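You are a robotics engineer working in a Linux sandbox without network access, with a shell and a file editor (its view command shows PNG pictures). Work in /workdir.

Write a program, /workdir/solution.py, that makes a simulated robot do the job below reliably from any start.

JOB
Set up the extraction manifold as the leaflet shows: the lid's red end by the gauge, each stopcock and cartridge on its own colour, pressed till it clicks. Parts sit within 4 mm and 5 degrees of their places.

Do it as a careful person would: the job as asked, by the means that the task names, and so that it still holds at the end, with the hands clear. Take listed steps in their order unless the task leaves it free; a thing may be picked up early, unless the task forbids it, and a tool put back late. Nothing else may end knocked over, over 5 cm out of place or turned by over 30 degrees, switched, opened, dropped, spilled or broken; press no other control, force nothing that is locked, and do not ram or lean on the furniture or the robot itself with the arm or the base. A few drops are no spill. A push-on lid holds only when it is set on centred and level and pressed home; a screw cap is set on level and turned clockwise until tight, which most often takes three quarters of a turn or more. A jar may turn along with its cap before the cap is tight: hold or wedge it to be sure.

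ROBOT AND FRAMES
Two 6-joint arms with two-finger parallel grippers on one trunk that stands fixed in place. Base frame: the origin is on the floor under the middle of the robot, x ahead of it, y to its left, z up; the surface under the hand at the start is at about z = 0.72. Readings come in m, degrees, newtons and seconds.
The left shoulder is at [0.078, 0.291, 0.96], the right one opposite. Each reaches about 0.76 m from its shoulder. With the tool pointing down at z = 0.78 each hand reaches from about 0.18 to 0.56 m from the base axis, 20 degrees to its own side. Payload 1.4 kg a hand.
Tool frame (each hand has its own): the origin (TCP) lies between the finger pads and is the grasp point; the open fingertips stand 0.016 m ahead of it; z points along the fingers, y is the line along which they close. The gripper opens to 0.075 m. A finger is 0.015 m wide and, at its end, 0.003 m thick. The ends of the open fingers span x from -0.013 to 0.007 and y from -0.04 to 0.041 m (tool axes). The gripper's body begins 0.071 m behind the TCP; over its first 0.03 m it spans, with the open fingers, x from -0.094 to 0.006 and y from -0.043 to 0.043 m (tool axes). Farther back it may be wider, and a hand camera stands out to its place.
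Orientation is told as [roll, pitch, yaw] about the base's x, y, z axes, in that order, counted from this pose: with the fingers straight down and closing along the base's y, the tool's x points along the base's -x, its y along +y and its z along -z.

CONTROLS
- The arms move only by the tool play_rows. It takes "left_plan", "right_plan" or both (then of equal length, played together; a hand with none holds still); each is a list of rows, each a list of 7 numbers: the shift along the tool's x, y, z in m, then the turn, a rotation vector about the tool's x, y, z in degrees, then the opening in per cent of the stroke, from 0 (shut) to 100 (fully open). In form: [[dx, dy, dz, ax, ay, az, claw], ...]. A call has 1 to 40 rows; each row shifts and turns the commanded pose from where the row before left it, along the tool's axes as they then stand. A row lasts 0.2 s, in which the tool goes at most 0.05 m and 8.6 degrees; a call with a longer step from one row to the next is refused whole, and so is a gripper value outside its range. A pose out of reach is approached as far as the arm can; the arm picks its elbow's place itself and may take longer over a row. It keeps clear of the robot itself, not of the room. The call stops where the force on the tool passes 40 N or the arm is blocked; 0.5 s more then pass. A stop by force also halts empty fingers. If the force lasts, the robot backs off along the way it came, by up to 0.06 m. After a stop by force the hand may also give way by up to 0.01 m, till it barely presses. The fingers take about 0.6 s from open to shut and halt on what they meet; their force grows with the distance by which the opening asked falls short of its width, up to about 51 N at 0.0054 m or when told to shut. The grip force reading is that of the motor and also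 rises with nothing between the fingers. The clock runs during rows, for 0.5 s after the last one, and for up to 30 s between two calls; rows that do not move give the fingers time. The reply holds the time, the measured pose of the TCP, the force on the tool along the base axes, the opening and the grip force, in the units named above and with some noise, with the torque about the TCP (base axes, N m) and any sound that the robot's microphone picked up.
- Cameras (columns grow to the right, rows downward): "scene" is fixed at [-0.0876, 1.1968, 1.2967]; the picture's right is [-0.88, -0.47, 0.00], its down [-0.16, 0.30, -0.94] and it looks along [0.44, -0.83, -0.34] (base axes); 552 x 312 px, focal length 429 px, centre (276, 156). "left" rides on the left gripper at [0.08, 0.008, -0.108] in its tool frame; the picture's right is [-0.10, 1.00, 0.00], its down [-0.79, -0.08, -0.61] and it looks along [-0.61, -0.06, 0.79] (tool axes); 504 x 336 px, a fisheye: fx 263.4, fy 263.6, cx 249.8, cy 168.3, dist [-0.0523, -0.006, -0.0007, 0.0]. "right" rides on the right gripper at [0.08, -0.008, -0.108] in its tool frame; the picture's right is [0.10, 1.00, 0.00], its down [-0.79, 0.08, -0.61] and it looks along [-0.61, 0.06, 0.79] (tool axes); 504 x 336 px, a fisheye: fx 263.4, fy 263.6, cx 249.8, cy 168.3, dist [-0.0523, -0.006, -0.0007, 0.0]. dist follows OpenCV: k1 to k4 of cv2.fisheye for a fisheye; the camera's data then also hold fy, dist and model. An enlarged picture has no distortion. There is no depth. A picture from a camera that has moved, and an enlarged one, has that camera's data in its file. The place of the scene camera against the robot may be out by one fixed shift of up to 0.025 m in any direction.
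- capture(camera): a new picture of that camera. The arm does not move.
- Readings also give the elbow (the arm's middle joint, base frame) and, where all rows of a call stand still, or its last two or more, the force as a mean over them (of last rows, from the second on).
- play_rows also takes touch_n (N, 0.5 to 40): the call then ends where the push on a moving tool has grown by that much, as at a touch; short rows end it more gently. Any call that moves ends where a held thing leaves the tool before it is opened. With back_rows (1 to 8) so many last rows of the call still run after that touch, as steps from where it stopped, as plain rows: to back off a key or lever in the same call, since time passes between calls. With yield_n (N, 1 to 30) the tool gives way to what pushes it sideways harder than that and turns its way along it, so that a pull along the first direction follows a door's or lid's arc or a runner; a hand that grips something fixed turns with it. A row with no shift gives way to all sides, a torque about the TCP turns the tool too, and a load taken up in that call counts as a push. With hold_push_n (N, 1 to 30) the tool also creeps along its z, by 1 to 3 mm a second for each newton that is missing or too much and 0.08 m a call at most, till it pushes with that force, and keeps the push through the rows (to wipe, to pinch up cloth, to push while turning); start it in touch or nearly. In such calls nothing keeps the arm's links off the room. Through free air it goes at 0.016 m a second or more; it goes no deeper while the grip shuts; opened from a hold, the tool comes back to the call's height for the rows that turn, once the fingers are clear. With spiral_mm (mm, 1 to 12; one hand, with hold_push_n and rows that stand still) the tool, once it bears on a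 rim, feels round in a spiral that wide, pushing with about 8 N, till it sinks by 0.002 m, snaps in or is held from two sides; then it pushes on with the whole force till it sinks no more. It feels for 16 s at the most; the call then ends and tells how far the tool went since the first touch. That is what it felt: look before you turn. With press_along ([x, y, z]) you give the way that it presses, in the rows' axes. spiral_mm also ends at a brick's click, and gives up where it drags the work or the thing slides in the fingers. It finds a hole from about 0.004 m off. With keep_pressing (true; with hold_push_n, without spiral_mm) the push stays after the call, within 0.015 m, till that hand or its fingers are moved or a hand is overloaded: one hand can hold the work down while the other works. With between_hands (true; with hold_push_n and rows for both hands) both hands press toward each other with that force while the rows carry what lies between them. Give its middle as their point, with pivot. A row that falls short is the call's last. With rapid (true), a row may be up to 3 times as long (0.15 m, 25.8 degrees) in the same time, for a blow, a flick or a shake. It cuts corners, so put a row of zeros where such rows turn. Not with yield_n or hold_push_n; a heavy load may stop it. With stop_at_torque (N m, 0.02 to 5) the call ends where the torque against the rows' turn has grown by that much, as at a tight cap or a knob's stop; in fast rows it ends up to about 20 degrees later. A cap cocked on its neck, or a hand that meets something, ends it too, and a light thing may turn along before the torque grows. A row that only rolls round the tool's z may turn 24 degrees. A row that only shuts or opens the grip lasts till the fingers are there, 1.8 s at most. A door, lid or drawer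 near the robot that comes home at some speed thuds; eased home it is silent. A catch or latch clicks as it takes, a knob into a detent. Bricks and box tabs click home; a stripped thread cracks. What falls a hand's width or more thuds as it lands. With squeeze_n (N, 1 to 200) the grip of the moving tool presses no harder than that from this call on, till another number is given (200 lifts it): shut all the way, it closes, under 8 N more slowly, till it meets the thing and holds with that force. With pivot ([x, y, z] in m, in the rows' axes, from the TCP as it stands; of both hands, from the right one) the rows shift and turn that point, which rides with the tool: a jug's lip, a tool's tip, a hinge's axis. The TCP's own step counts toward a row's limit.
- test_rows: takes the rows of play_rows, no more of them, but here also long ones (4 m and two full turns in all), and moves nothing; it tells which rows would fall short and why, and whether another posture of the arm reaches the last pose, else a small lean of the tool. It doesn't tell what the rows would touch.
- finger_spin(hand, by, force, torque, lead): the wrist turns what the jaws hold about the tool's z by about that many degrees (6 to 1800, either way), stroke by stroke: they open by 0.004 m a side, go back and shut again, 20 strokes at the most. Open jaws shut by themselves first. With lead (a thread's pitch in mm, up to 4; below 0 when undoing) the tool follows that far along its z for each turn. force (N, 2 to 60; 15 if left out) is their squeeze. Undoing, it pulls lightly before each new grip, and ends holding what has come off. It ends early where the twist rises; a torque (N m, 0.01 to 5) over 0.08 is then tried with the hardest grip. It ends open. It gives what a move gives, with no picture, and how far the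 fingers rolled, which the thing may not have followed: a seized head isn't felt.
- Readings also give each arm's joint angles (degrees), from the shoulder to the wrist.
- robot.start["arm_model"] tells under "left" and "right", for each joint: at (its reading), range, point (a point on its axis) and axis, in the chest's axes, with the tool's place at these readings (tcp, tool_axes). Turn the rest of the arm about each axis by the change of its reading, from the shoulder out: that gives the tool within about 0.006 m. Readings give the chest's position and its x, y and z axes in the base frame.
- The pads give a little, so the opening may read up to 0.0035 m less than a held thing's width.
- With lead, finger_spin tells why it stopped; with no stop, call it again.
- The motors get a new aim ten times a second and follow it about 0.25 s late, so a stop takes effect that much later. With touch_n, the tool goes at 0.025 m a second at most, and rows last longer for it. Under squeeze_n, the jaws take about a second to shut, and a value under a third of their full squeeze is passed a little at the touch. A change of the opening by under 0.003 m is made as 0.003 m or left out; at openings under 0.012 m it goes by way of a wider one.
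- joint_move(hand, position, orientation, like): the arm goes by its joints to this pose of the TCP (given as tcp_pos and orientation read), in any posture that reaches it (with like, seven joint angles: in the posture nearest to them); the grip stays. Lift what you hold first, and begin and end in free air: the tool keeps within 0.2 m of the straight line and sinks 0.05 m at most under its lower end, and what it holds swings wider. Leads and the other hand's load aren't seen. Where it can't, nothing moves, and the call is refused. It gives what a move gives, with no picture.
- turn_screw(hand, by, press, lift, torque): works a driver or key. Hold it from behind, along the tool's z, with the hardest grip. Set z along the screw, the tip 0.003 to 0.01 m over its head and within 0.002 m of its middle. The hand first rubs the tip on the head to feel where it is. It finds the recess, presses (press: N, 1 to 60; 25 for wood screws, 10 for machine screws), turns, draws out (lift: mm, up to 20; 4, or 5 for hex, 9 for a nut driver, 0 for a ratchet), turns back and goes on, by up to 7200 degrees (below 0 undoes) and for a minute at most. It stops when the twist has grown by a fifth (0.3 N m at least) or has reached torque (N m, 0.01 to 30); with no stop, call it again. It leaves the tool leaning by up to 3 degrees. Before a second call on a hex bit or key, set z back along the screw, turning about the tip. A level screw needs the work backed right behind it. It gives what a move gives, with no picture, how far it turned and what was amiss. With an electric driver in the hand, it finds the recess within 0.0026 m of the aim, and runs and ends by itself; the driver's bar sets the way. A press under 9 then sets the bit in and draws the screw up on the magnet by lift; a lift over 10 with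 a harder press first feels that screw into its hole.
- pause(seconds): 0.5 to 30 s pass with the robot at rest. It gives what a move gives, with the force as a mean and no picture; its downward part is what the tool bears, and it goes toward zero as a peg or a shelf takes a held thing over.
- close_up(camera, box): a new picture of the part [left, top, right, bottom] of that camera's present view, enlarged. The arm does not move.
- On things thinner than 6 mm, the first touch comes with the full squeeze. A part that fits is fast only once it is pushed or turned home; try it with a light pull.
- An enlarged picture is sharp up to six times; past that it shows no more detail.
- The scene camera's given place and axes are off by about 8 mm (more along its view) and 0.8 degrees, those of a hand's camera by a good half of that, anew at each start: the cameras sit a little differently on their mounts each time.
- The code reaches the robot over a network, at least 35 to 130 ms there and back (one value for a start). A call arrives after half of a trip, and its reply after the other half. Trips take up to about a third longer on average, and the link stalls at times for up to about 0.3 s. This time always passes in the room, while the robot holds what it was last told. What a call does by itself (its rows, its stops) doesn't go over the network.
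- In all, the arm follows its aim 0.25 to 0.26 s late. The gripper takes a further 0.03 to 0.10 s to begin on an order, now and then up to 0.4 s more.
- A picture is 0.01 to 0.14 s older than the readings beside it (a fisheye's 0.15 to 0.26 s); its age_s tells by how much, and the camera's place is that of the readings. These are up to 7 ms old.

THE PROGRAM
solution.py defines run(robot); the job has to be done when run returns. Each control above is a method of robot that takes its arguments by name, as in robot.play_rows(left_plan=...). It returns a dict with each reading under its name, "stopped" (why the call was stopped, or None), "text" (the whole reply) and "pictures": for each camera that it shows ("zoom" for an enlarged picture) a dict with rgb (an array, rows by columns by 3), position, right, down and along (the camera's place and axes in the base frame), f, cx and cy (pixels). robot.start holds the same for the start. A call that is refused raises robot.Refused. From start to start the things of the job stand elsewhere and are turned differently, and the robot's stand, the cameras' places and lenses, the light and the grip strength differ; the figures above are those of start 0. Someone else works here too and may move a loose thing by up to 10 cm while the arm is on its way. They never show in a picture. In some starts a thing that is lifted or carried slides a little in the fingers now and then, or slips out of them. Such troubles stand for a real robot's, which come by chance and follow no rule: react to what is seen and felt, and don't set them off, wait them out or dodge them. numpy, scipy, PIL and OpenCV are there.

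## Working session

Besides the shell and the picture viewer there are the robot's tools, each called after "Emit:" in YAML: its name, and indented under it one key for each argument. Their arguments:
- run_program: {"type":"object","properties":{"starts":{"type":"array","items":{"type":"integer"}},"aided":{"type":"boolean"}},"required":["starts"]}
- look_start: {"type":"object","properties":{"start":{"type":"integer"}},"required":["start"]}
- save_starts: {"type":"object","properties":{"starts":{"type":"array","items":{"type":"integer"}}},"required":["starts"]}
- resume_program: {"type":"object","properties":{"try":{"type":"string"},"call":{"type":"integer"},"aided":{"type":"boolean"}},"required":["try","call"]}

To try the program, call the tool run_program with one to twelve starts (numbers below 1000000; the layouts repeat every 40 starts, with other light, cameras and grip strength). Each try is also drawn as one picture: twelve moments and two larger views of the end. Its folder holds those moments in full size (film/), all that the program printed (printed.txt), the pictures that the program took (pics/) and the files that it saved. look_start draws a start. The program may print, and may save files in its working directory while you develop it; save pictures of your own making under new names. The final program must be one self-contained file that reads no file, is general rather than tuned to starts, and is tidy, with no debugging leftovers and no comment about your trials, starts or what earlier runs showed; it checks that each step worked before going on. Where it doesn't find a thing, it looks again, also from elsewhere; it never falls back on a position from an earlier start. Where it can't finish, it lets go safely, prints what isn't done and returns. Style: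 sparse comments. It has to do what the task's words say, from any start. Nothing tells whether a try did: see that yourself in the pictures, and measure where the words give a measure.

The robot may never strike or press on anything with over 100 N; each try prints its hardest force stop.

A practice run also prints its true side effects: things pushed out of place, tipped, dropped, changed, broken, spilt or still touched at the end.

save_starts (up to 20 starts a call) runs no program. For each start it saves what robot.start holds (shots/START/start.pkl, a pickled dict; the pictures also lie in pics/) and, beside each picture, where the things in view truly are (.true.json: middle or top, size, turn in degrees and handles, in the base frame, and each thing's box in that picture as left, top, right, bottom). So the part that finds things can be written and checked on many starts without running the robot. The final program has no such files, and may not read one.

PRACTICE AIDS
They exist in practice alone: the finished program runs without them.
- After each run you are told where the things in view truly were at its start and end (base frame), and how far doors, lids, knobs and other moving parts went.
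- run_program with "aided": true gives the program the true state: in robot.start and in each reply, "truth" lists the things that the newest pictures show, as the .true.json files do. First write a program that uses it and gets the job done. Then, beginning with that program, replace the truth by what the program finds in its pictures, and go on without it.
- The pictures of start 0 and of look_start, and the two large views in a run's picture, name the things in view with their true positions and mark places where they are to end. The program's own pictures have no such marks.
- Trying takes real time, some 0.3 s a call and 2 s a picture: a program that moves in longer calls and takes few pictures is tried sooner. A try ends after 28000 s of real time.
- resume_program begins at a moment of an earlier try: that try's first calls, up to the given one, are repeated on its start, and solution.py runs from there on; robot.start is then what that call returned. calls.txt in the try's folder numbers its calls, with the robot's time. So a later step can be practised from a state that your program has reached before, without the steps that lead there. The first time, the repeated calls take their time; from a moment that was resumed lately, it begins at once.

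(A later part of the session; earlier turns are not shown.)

```bash
cd /workdir && ls -la . src runs && cat src/10_base.py
```

```text
.:
total 104
drwxr-xr-x  8 agent agent  4096 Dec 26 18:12 .
drwxr-xr-x 22 root  root   4096 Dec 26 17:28 ..
-rw-r--r--  1 agent agent  4787 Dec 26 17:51 ba.py
-rw-r--r--  1 agent agent  1270 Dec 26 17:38 geo.py
-rw-r--r--  1 agent agent   895 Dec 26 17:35 lay.py
-rw-r--r--  1 agent agent   624 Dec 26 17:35 mont.py
drwxr-xr-x  2 agent agent  4096 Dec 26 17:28 pics
drwxr-xr-x 14 agent agent  4096 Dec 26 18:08 runs
drwxr-xr-x 24 agent agent  4096 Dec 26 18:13 shots
-rw-r--r--  1 agent agent 13947 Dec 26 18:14 solution.py
drwxr-xr-x  2 agent agent  4096 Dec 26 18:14 src
drwxr-xr-x  3 agent agent  4096 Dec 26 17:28 start0
-rw-r--r--  1 agent agent   497 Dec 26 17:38 t1.py
-rw-r--r--  1 agent agent   636 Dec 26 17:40 t2.py
-rw-r--r--  1 agent agent   540 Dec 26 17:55 t3.py
-rw-r--r--  1 agent agent  2783 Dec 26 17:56 t4.py
-rw-r--r--  1 agent agent   716 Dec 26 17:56 t5.py
-rw-r--r--  1 agent agent  1053 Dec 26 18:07 t6.py
-rw-r--r--  1 agent agent   769 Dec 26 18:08 t7.py
-rw-r--r--  1 agent agent  2750 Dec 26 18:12 t8.py
drwxr-xr-x  2 agent agent  4096 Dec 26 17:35 v

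runs:
total 56
drwxr-xr-x 14 agent agent 4096 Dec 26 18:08 .
drwxr-xr-x  8 agent agent 4096 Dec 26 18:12 ..
drwxr-xr-x  3 agent agent 4096 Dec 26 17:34 002_start1
drwxr-xr-x  4 agent agent 4096 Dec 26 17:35 003_start0
drwxr-xr-x  4 agent agent 4096 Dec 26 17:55 004_start0
drwxr-xr-x  4 agent agent 4096 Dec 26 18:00 005_start0
drwxr-xr-x  4 agent agent 4096 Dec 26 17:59 005_start1
drwxr-xr-x  4 agent agent 4096 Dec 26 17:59 005_start2
drwxr-xr-x  4 agent agent 4096 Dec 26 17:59 005_start3
drwxr-xr-x  4 agent agent 4096 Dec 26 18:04 006_start0
drwxr-xr-x  4 agent agent 4096 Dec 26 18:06 006_start1
drwxr-xr-x  4 agent agent 4096 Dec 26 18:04 006_start2
drwxr-xr-x  4 agent agent 4096 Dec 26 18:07 006_start3
drwxr-xr-x  4 agent agent 4096 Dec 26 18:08 007_start2

src:
total 48
drwxr-xr-x 2 agent agent 4096 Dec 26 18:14 .
drwxr-xr-x 8 agent agent 4096 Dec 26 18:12 ..
-rw-r--r-- 1 agent agent 6046 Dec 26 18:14 10_base.py
-rw-r--r-- 1 agent agent 6493 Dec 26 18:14 20_arm.py
-rw-r--r-- 1 agent agent 1652 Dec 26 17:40 exp1.py
-rw-r--r-- 1 agent agent 5468 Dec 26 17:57 exp2.py
-rw-r--r-- 1 agent agent 3018 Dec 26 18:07 exp3.py
-rw-r--r-- 1 agent agent 1408 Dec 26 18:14 exp4.py
-rw-r--r-- 1 agent agent 3047 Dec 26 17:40 kin0.py
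"""Sets up the extraction manifold: carrier, vials, lid, stopcocks, cartridges."""
import math
import os
from dataclasses import dataclass, field, replace

os.environ.setdefault("OPENBLAS_NUM_THREADS", "1")

import cv2
import numpy as np

cv2.setNumThreads(1)

DEG = math.pi / 180
EX, EY, EZ = np.eye(3)
TABLE = 0.72
SIDES = {"left": 1, "right": -1}


class Failed(Exception):
    """A step did not work out."""


# ---------------------------------------------------------------- geometry

def norm(v):
    return np.sqrt((np.asarray(v) ** 2).sum(-1))


def unit(v):
    return np.asarray(v) / (norm(v)[..., None] + 1e-12)


def cross(a, b):
    a, b = np.asarray(a), np.asarray(b)
    return np.stack([a[..., 1] * b[..., 2] - a[..., 2] * b[..., 1],
                     a[..., 2] * b[..., 0] - a[..., 0] * b[..., 2],
                     a[..., 0] * b[..., 1] - a[..., 1] * b[..., 0]], -1)


def skew(v):
    return cross(np.eye(3), np.asarray(v)[..., None, :])


def wrap(angle):
    return (angle + math.pi) % (2 * math.pi) - math.pi


def turn(axis, angle):
    """Rotation about axis 0, 1 or 2; the angle may be an array."""
    i, j = (axis + 1) % 3, (axis + 2) % 3
    R = np.zeros(np.shape(angle) + (3, 3))
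    R[..., axis, axis] = 1
    R[..., i, i] = R[..., j, j] = np.cos(angle)
    R[..., j, i] = np.sin(angle)
    R[..., i, j] = -R[..., j, i]
    return R


def rot(vector):
    return cv2.Rodrigues(np.array(vector, float))[0]


def rotvec(R):
    v = np.array([R[2, 1] - R[1, 2], R[0, 2] - R[2, 0], R[1, 0] - R[0, 1]]) / 2
    sine, cosine = norm(v), (np.trace(R) - 1) / 2
    if sine < 1e-4 and cosine < 0:
        return cv2.Rodrigues(np.ascontiguousarray(R))[0].ravel()
    return v * (math.atan2(sine, cosine) / (sine + 1e-15))


def pose(R=None, p=(0, 0, 0)):
    R, p = np.eye(3) if R is None else R, np.asarray(p, float)
    T = np.zeros(np.broadcast_shapes(R.shape[:-2], p.shape[:-1]) + (4, 4))
    T[..., :3, :3], T[..., :3, 3], T[..., 3, 3] = R, p, 1
    return T


def flat(x, y, z, yaw):
    return pose(turn(2, yaw), (x, y, z))


def inv(T):
    R = np.swapaxes(T[..., :3, :3], -1, -2)
    return pose(R, -(R @ T[..., :3, 3:])[..., 0])


def apply(T, points):
    return np.asarray(points) @ T[:3, :3].T + T[:3, 3]


def shifted(T, shift):
    return pose(T[..., :3, :3], T[..., :3, 3] + shift)


def turned(T, vector, about):
    R = rot(vector)
    return pose(R @ T[:3, :3], about + R @ (T[:3, 3] - about))


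def yaw_of(T):
    return math.atan2(T[1, 0], T[0, 0])


def heading(angle):
    return np.array([math.cos(angle), math.sin(angle), 0.0])


def frame_along(z, x_hint):
    z = unit(z)
    x = unit(x_hint - z * (z @ x_hint))
    return np.stack([x, cross(z, x), z], 1)


# -------------------------------------------------------------- kinematics

DOWN = np.diag([-1.0, 1.0, -1.0])
WRIST_TO_TCP = np.array([0.044, 0.0, 0.16626])
UPPER_ARM, FOREARM, WRIST_LINK = 0.26412, (-0.0601, 0.24503), 0.07422
LOW = np.array([-148, -88, 2, -88, 2, -118]) * DEG
HIGH = np.array([173, 118, 175, 88, 178, 118]) * DEG
STIFFNESS = np.array([80, 80, 80, 10, 10, 10.0])
LINK_MASS = np.array([1.4, 1.0, 0.45, 0.4, 0.7])


def shoulder(side):
    return np.array([0.06, 0.3 * SIDES[side], 0.96])


def chain(side, q):
    """Joint origins, joint axes and tool pose; q may be a stack of postures."""
    s, q = SIDES[side], np.asarray(q)
    R1 = turn(2, -s * q[..., 0])
    R2, R3, R4 = (R1 @ turn(1, q[..., 1:k].sum(-1)) for k in (2, 3, 4))
    R6 = R4 @ turn(0, -s * (q[..., 4] - math.pi / 2)) @ turn(2, -s * q[..., 5])
    p1 = shoulder(side) + 0 * R1[..., 0]
    p2 = p1 + 0.0199 * R1[..., 0]
    p3 = p2 + UPPER_ARM * R2[..., 2]
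    p4 = p3 + FOREARM[0] * R3[..., 0] + FOREARM[1] * R3[..., 2]
    p5 = p4 + WRIST_LINK * R4[..., 2]
    origins = np.stack([p1, p2, p3, p4, p5, p5], -2)
    axes = np.stack([-s * R1[..., 2], R1[..., 1], R1[..., 1], R1[..., 1],
                     -s * R4[..., 0], -s * R6[..., 2]], -2)
    return origins, axes, pose(R6, p5 + R6 @ WRIST_TO_TCP)


def fk(side, q):
    return chain(side, q)[2]


def ik(side, T):
    """Joint angles for tool poses, and their slack (rad) to limits and singular postures."""
    s, R = SIDES[side], T[..., :3, :3]
    w = T[..., :3, 3] - R @ WRIST_TO_TCP - shoulder(side)
    azimuth = np.arctan2(w[..., 1], w[..., 0])
    L = turn(2, -azimuth) @ R
    lean = -np.arcsin(np.clip(L[..., 1, 2], -1, 1))
    pitch = np.arctan2(L[..., 0, 2], L[..., 2, 2]) % (2 * math.pi)
    M = turn(0, -lean) @ turn(1, -pitch) @ L
    r = np.hypot(w[..., 0], w[..., 1]) - 0.0199 - WRIST_LINK * np.sin(pitch)
    z = w[..., 2] - WRIST_LINK * np.cos(pitch)
    fore = math.hypot(*FOREARM)
    c = (r * r + z * z - UPPER_ARM ** 2 - fore ** 2) / (2 * UPPER_ARM * fore)
    bend = np.arccos(np.clip(c, -1, 1))
    q2 = np.arctan2(r, z) - np.arctan2(fore * np.sin(bend), UPPER_ARM + fore * np.cos(bend))
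    q3 = bend + math.atan2(-FOREARM[0], FOREARM[1])
    q = np.stack([-s * azimuth, q2, q3, pitch - q2 - q3, math.pi / 2 - s * lean,
                  -s * np.arctan2(M[..., 1, 0], M[..., 0, 0])], -1)
    slack = np.minimum(np.minimum(q - LOW, HIGH - q).min(-1), 72 * DEG - abs(lean))
    return q, np.minimum(slack, (bend - 12 * DEG) / 2 - np.maximum(c - 1, 0))


def jacobian(side, q, point=None):
    """Rows: velocity of the point (the TCP by default), then angular velocity."""
    origins, axes, T = chain(side, q)
    point = T[..., :3, 3] if point is None else point
    return np.swapaxes(np.concatenate([cross(axes, point[..., None, :] - origins), axes], -1), -1, -2)


def gravity_torque(side, q):
    origins, axes, T = chain(side, q)
    wrist, ahead = origins[..., 4, :], T[..., :3, 2]
    centres = np.stack([(origins[..., k, :] + origins[..., k + 1, :]) / 2 for k in (1, 2, 3)]
                       + [wrist + 0.02 * ahead, wrist + 0.075 * ahead + 0.005 * T[..., :3, 0]], -2)
    borne = LINK_MASS * (np.arange(1, 6) >= np.arange(6)[:, None])
    lever = borne @ centres - borne.sum(1)[:, None] * origins
    return (cross(lever, -9.81 * EZ) * axes).sum(-1)
```

```bash
cd /workdir && cat src/20_arm.py src/exp4.py && cat ba.py geo.py lay.py mont.py
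```

```text
# ------------------------------------------------------------------ the arms

SAG = np.array([0, 0.05, 0.07, 0.2, 0.3, 0]) * DEG
LASH = np.array([0.12, 0.05, 0.03, 0.07, 0.1, 0.16]) * DEG
LOADED_LASH = np.array([0, 0.04, 0.0, 0.13, 0.08, 0.07]) * DEG
DRAG = np.array([0.33, 0.3, 0.4, 0.6, 0.8, 0.7]) * DEG
DRAG_PER_NM = np.array([0, 0.11, 0.11, 0.45, 0.3, 0]) * DEG
STROKE = 0.075


def read_pose(reply, side):
    roll, pitch, yaw = np.array(reply[side + "_orientation"]) * DEG
    return pose(turn(2, yaw) @ turn(1, pitch) @ turn(0, roll) @ DOWN, reply[side + "_tcp_pos"])


class Arm:
    """One soft arm. Callers deal in true poses; offsets, sag and friction are made up for here."""

    def __init__(self, robot, side):
        self.robot, self.side = robot, side
        self.offset = np.zeros(6)
        self.claw, self.weight, self.way = 100.0, 0.0, np.zeros(6)
        self.held = self.grasp = None
        # Lag of each joint behind its command: (drag + drag per N m * load) * way + bias.
        self.lag = np.stack([DRAG, DRAG_PER_NM, np.zeros(6)], 1)
        self.lag_cov = np.array([np.diag([0.25 * DEG, 0.3 * k + 1e-6, 0.3 * DEG]) ** 2 for k in DRAG_PER_NM])
        self.read(robot.start)
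        self.resync()
        picture = robot.start["pictures"][side]
        self.mount = inv(read_pose(robot.start, side)) @ picture_pose(picture)

    def read(self, reply):
        self.reply, side = reply, self.side
        q = np.array(reply[side + "_joint angles"])[[0, 1, 3, 4, 5, 6]] * DEG
        J = jacobian(side, q)[:3]
        miss = np.array(reply[side + "_tcp_pos"]) - fk(side, q)[:3, 3]
        self.motor = q + J.T @ np.linalg.solve(J @ J.T + 0.05 * np.eye(3), miss)
        self.gap = reply[side + "_finger_gap"]
        self.force = np.array(reply.get(side + "_mean force", reply[side + "_ft_force"]))

    def resync(self):
        self.aim = self.motor.copy()
        self.aim_pose = fk(self.side, self.aim)

    def wind(self, q, way):
        """How far the links stand from the motors."""
        torque = gravity_torque(self.side, q)
        return self.offset + SAG * torque + LOADED_LASH * np.tanh(torque / 0.05) - LASH * way

    @property
    def q(self):
        return self.motor + self.wind(self.motor, self.way)

    @property
    def tool(self):
        return fk(self.side, self.q)

    def _lag_terms(self, q, way):
        load = abs(gravity_torque(self.side, q))
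        return np.stack([way, way * load, np.ones_like(load)], -1)

    def lead(self, q, way, push=(0, 0, 0), at=None):
        """How far the command must lie beyond the motors to move this way and push so."""
        J = jacobian(self.side, q, at)[..., :3, :]
        torque = (np.asarray(push) + self.weight * EZ) @ J
        return (self._lag_terms(q, way) * self.lag).sum(-1) + torque / STIFFNESS

    def learn(self, moved):
        terms = self._lag_terms(self.motor, self.way)
        miss = self.aim - self.motor - self.lead(self.motor, self.way)
        for j in np.flatnonzero(moved & (abs(miss) < 1.5 * DEG)):
            self.lag_cov[j][2, 2] += (0.03 * DEG) ** 2
            spread = self.lag_cov[j] @ terms[j]
            gain = spread / (terms[j] @ spread + (0.2 * DEG) ** 2)
            self.lag[j] += gain * miss[j]
            self.lag_cov[j] -= np.outer(gain, spread)

    def rows(self, aims):
        """Rows of play_rows that lead through these commanded joint angles."""
        rows = []
        for aim in aims:
            aim = np.clip(aim, LOW + [0, 0, 14 * DEG, 0, 0, 0], HIGH)
            step = inv(self.aim_pose) @ fk(self.side, aim)
            parts = int(max(norm(step[:3, 3]) / 0.047, norm(rotvec(step[:3, :3])) / (8.2 * DEG))) + 1
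            for k in range(1, parts + 1):
                T = fk(self.side, self.aim + (aim - self.aim) * k / parts)
                step = inv(self.aim_pose) @ T
                rows.append([*step[:3, 3].tolist(), *(rotvec(step[:3, :3]) / DEG).tolist(), self.claw])
                self.aim_pose = T
            self.aim = aim
        return rows

    def aims_for(self, path):
        """Commands that make the links follow these joint angles, one row each."""
        path = np.array(path)
        here, way, ways = self.q, self.way.copy(), []
        for k, q in enumerate(path):
            soon = path[min(k + 2, len(path) - 1)] - here
            way = np.where(abs(soon) > 0.08 * DEG, np.sign(soon), way)
            here = np.where((q - here) * way > 0, q, here)
            ways.append(way)
        ways, self.way = np.array(ways), way
        return path - self.wind(path, ways) + self.lead(path, ways)

    def send(self, aims, **options):
        return play({self: self.rows(aims)}, **options)

    def follow(self, path, free=True, **options):
        before = self.motor
        stopped = self.send(self.aims_for(path), **options)
        if free and not stopped and not self.weight:
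            self.learn((self.motor - before) * self.way > 0.5 * DEG)
        return stopped

    def joint_path(self, goal, start=None, pace=1.0):
        start = self.q if start is None else start
        T = fk(self.side, np.linspace(start, goal, 9))
        steps = inv(T[:-1]) @ T[1:]
        need = max(norm(steps[:, :3, 3]).max() / 0.04, max(norm(rotvec(s[:3, :3])) for s in steps) / (7 * DEG))
        return list(np.linspace(start, goal, int(8 * need / pace) + 2)[1:])

    def line_path(self, goal, step=0.01, start=None):
        start = self.tool if start is None else start
        spin = rotvec(goal[:3, :3] @ start[:3, :3].T)
        shift = goal[:3, 3] - start[:3, 3]
        count = int(max(norm(shift) / step, norm(spin) / (4 * DEG))) + 1
        poses = [pose(rot(spin * t) @ start[:3, :3], start[:3, 3] + shift * t)
                 for t in np.linspace(0, 1, count + 1)[1:]]
        return list(ik(self.side, np.array(poses))[0])


def play(plans, **options):
    """Plays the rows of one or both arms; tells why they were stopped, if they were."""
    length = max(len(rows) for rows in plans.values())
    for first in range(0, length, 40):
        count = min(40, length - first)
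        named = {arm.side + "_plan": (rows[first:] + [[0] * 6 + [arm.claw]] * count)[:count]
                 for arm, rows in plans.items()}
        reply = next(iter(plans)).robot.play_rows(**named, **options)
        for arm in plans:
            arm.read(reply)
            if reply["stopped"]:
                arm.resync()
        if reply["stopped"]:
            return reply["stopped"]
    return None


import pickle,time
def picture_pose(picture):
    u, _, vt = np.linalg.svd(np.array([picture["right"], picture["down"], picture["along"]]).T)
    return pose(u @ vt, picture["position"])
SURVEY=np.array([[57,48,48,80,122,31],[50,20,100,45,115,-10],[57,-10,141,19,134,-69],[45,25,96,60,130,-107],[23,18,92,54,99,-104],[5,0,100,72,88,-15],[-29,-25,145,39,60,106],[-28,6,116,37,61,108],[-41,19,99,55,55,70],[-50,0,105,68,70,0]])*DEG
def run(robot):
    A={s:Arm(robot,s) for s in SIDES}; log=[]; t0=time.time()
    for s,a in A.items():
        a.read(robot.joint_move(hand=s,position=robot.start[s+'_tcp_pos'],orientation=robot.start[s+'_orientation']))
        a.aim_pose=read_pose(robot.start,s); a.aim=ik(s,a.aim_pose)[0]
    for k in range(10):
        goals={A['left']:SURVEY[k],A['right']:SURVEY[9-k]}; before={a:a.motor for a in goals}
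        st=play({a:a.rows(a.aims_for(a.joint_path(q)+[q])) for a,q in goals.items()})
        for a,q in goals.items():
            err=(a.q-q)/DEG; a.learn((a.motor-before[a])*a.way>0.5*DEG)
            pic=robot.capture(camera=a.side)['pictures'][a.side]
            log.append(dict(side=a.side,pic=pic,motor=a.motor,way=a.way,aim=a.aim,gap=a.gap,err=err,st=st,reply={k:v for k,v in a.reply.items() if k!='pictures'}))
    pickle.dump((log,robot.start),open('survey.pkl','wb'))
    print(round(time.time()-t0),np.array([l['err'] for l in log[8:]]).std(0).round(2))
import sys; sys.path.insert(0,'src')
from kin0 import *
from geo import camR, proj
import scipy.sparse as sp
from scipy.sparse.linalg import spsolve
def rays(c,uv):
    x=(uv[:,0]-c['cx'])/c['f']; y=(uv[:,1]-c['cy'])/c.get('fy',c['f'])
    if c.get('model')!='fisheye':
        v=np.c_[x,y,np.ones(len(x))]; return v/np.linalg.norm(v,axis=1)[:,None]
    td=np.hypot(x,y)+1e-12; th=td.copy(); k=c['dist']
    for _ in range(8): th=td/(1+k[0]*th**2+k[1]*th**4+k[2]*th**6)
    return np.c_[np.sin(th)*x/td,np.sin(th)*y/td,np.cos(th)]
def feats(L):
    sift=cv2.SIFT_create(1500,contrastThreshold=0.02); F=[]
    masks={}
    for side in SIDE:
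        ims=[l['pic']['rgb'].max(2) for l in L if l['side']==side]
        if ims: masks[side]=cv2.erode((np.percentile(ims,80,axis=0)>120).astype(np.uint8),np.ones((7,7)))
    for l in L:
        g=cv2.cvtColor(l['pic']['rgb'],cv2.COLOR_RGB2GRAY)
        g=cv2.resize(g,None,fx=2,fy=2,interpolation=cv2.INTER_CUBIC)
        k,d=sift.detectAndCompute(g,cv2.resize(masks[l['side']],None,fx=2,fy=2))
        uv=(np.array([x.pt for x in k])-0.25+0.5)/2
        d=np.sqrt(d/d.sum(1,keepdims=True))
        F.append((rays(l['pic'],uv),d,uv))
    return F
def tri(P,V):
    A=np.eye(3)-V[:,:,None]*V[:,None,:]
    return np.linalg.solve(A.sum(0)+1e-9*np.eye(3),np.einsum('nij,nj->i',A,P))
def skew(v):
    K=np.zeros(v.shape[:-1]+(3,3)); K[...,0,1]=-v[...,2];K[...,0,2]=v[...,1];K[...,1,0]=v[...,2];K[...,1,2]=-v[...,0];K[...,2,0]=-v[...,1];K[...,2,1]=v[...,0]; return K
def solve(L):
    F=feats(L); n=len(L)
    R0=np.array([camR(l['pic']) for l in L]); p0=np.array([l['pic']['position'] for l in L])
    M={}
    for i in range(n):
        for j in range(i):
            S=F[i][1]@F[j][1].T
            b=S.argmax(1); s2=np.partition(S,-2,axis=1)
            ok=(np.sqrt(2-2*s2[:,-1]+1e-6)<0.8*np.sqrt(2-2*s2[:,-2]+1e-6))&(S.argmax(0)[b]==np.arange(len(b)))
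            a=np.nonzero(ok)[0]; b=b[ok]
            if len(a)<15: continue
            u=F[i][0][a];v=F[j][0][b]
            E,m=cv2.findEssentialMat(u[:,:2]/u[:,2:],v[:,:2]/v[:,2:],np.eye(3),cv2.USAC_MAGSAC,0.999,0.005)
            if m is None or m.sum()<15: continue
            m=m.ravel()>0
            U=u@R0[i].T;V=v@R0[j].T;t=p0[i]-p0[j];t/=np.linalg.norm(t)
            m&=np.abs(np.cross(U,V)@t)<0.2
            M[i,j]=(a[m],b[m])
    print('pairs',len(M))
    R=R0.copy();p=p0.copy()
    for rnd,thr in enumerate([0.2,0.02,0.005]):
        par={}
        def find(x):
            while par.setdefault(x,x)!=x: par[x]=par[par[x]]; x=par[x]
            return x
        for (i,j),(a,b) in M.items():
            U=F[i][0][a]@R[i].T;V=F[j][0][b]@R[j].T;t=p[i]-p[j];t/=np.linalg.norm(t)
            m=np.abs(np.cross(U,V)@t)<thr
            for x,y in zip(a[m],b[m]): par[find((i,x))]=find((j,y))
        T={}
        for x in list(par): T.setdefault(find(x),[]).append(x)
        ci=[];pi=[];ob=[];X=[];uv=[]
        for t in T.values():
            c=[x[0] for x in t]
            if len(c)<3 or len(set(c))<len(c): continue
            u=np.array([F[i][0][k] for i,k in t]); V=np.einsum('nij,nj->ni',R[c],u)
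            x=tri(p[c],V); d=x-p[c]; r=np.linalg.norm(d,axis=1)
            if r.min()<0.1 or r.max()>2.5 or np.median(np.linalg.norm(d/r[:,None]-V,axis=1))>thr or (V@V.T).min()>0.995: continue
            ci+=c;pi+=[len(X)]*len(c);ob+=list(u);X.append(x);uv+=[F[i][2][k] for i,k in t]
        ci=np.array(ci);pi=np.array(pi);ob=np.array(ob);X=np.array(X);m=len(ci)
        for it in range(15):
            d=X[pi]-p[ci];r=np.linalg.norm(d,axis=1);u=d/r[:,None];V=np.einsum('nij,nj->ni',R[ci],ob)
            e=u-V;en=np.linalg.norm(e,axis=1);sg=max(0.0015,thr*0.6**it);w=1/np.sqrt(1+(en/sg)**2)/sg
            Jx=(np.eye(3)-u[:,:,None]*u[:,None,:])/r[:,None,None]
            B=np.concatenate([skew(V),-Jx,Jx],2)*w[:,None,None]
            cols=np.concatenate([ci[:,None]*6+np.arange(6),6*n+pi[:,None]*3+np.arange(3)],1)
            J=sp.csr_matrix((B.ravel(),(np.repeat(np.arange(3*m),9),np.repeat(cols,3,0).ravel())),shape=(3*m,6*n+3*len(X)))
            pr=np.r_[np.tile([1/.1**2]*3+[1/.02**2]*3,n),np.ones(3*len(X))*1e-1]
            e0=np.r_[np.concatenate([np.r_[logm(R[i]@R0[i].T),p[i]-p0[i]] for i in range(n)]),np.zeros(3*len(X))]
            H=(J.T@J+sp.diags(pr)).tocsc(); g=J.T@(e*w[:,None]).ravel()+pr*e0
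            dx=-spsolve(H,g)
            for i in range(n): R[i]=expm(dx[6*i:6*i+3])@R[i]; p[i]+=dx[6*i+3:6*i+6]
            X+=dx[6*n:].reshape(-1,3)
        print(len(X),m,np.median(en)*263,np.bincount(ci[en<0.004],minlength=n))
    return dict(R=R,p=p,X=X,ci=ci,pi=pi,ob=ob,en=en,R0=R0,p0=p0,uv=np.array(uv))
if __name__=='__main__':
    L=pickle.load(open(sys.argv[1]+'/log.pkl','rb'))
    o=solve(L); pickle.dump(o,open(sys.argv[1]+'/ba.pkl','wb'))
import numpy as np, json, pickle
from scipy.spatial.transform import Rotation as Rot
from scipy.optimize import least_squares
def rv(v): return Rot.from_rotvec(v).as_matrix()
def logR(R): return Rot.from_matrix(R).as_rotvec()
def camR(c):
    R=np.array([c['right'],c['down'],c['along']],float).T
    u,_,vt=np.linalg.svd(R); return u@vt
def proj(c,R,p,P):
    X=(P-p)@R
    if c.get('model')=='fisheye':
        r=np.hypot(X[:,0],X[:,1])+1e-12; th=np.arctan2(r,X[:,2]); k=c['dist']
        td=th*(1+k[0]*th**2+k[1]*th**4+k[2]*th**6+k[3]*th**8)
        return np.c_[c['cx']+c['f']*td*X[:,0]/r,c['cy']+c['fy']*td*X[:,1]/r]
    return np.c_[c['cx']+c['f']*X[:,0]/X[:,2],c['cy']+c['f']*X[:,1]/X[:,2]]
S=np.array([[i,j,k] for i in(-.5,.5) for j in(-.5,.5) for k in(-.5,.5)])
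def corners(t):
    return (S*t['size'])@rv([0,0,np.radians(t['yaw'])]).T+t['centre']
def fitbox(c,things):
    R0=camR(c);p0=np.array(c['position'])
    th=[t for t in things if t['tilt']==0 and 'box' in t]
    C=[corners(t) for t in th]
    def res(x):
        R=rv(x[:3])@R0;p=p0+x[3:];o=[]
        for t,P in zip(th,C):
            u=proj(c,R,p,P); o+=list(np.r_[u.min(0),u.max(0)]-t['box'])
        return np.array(o)
    s=least_squares(res,np.zeros(6),loss='soft_l1')
    return s.x,s.fun,th
import json,glob,pickle,numpy as np
def truth(s):
    T={}
    for c in ['scene','left','right']:
        for t in json.load(open(f'shots/{s}/pics/000_{c}.true.json'))['things']:
            T[(t['name'],tuple(t['centre']))]=t
    return list(T.values())
if __name__=='__main__':
  for s in range(20):
    d=pickle.load(open(f'shots/{s}/start.pkl','rb'))
    T=truth(s)
    print(s,len(T),'L',d['left_tcp_pos'],'R',d['right_tcp_pos'],'cam',d['pictures']['scene']['position'], d['chest position'])
    v=[t for t in T if 'vial' in t['name'] and 'coll' in t['name']]
    o='   '
    for t in T:
        if t in v: continue
        n=t['name'].split(); n=n[1] if n[1] in('tank','carrier','lid') else n[0][0]+n[1][0].upper()
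        o+=f"{n}({t['centre'][0]:.2f},{t['centre'][1]:.2f},{t['centre'][2]:.3f};{t['yaw']:.0f},{t['tilt']}) "
    print(o); print('    vials',v[0]['centre'],v[-1]['centre'])
import sys, cv2, numpy as np
def mont(files, out, cols=2, scale=1.0):
    ims=[cv2.imread(f) if isinstance(f,str) else f for f in files]
    ims=[cv2.resize(i,None,fx=scale,fy=scale,interpolation=cv2.INTER_CUBIC if scale>1 else cv2.INTER_AREA) for i in ims]
    h=max(i.shape[0] for i in ims); w=max(i.shape[1] for i in ims)
    rows=(len(ims)+cols-1)//cols
    M=np.zeros((rows*h,cols*w,3),np.uint8)
    for k,i in enumerate(ims):
        M[k//cols*h:k//cols*h+i.shape[0],k%cols*w:k%cols*w+i.shape[1]]=i
    cv2.imwrite(out,M)
if __name__=='__main__':
    mont(sys.argv[4:],sys.argv[1],int(sys.argv[2]),float(sys.argv[3]))
```

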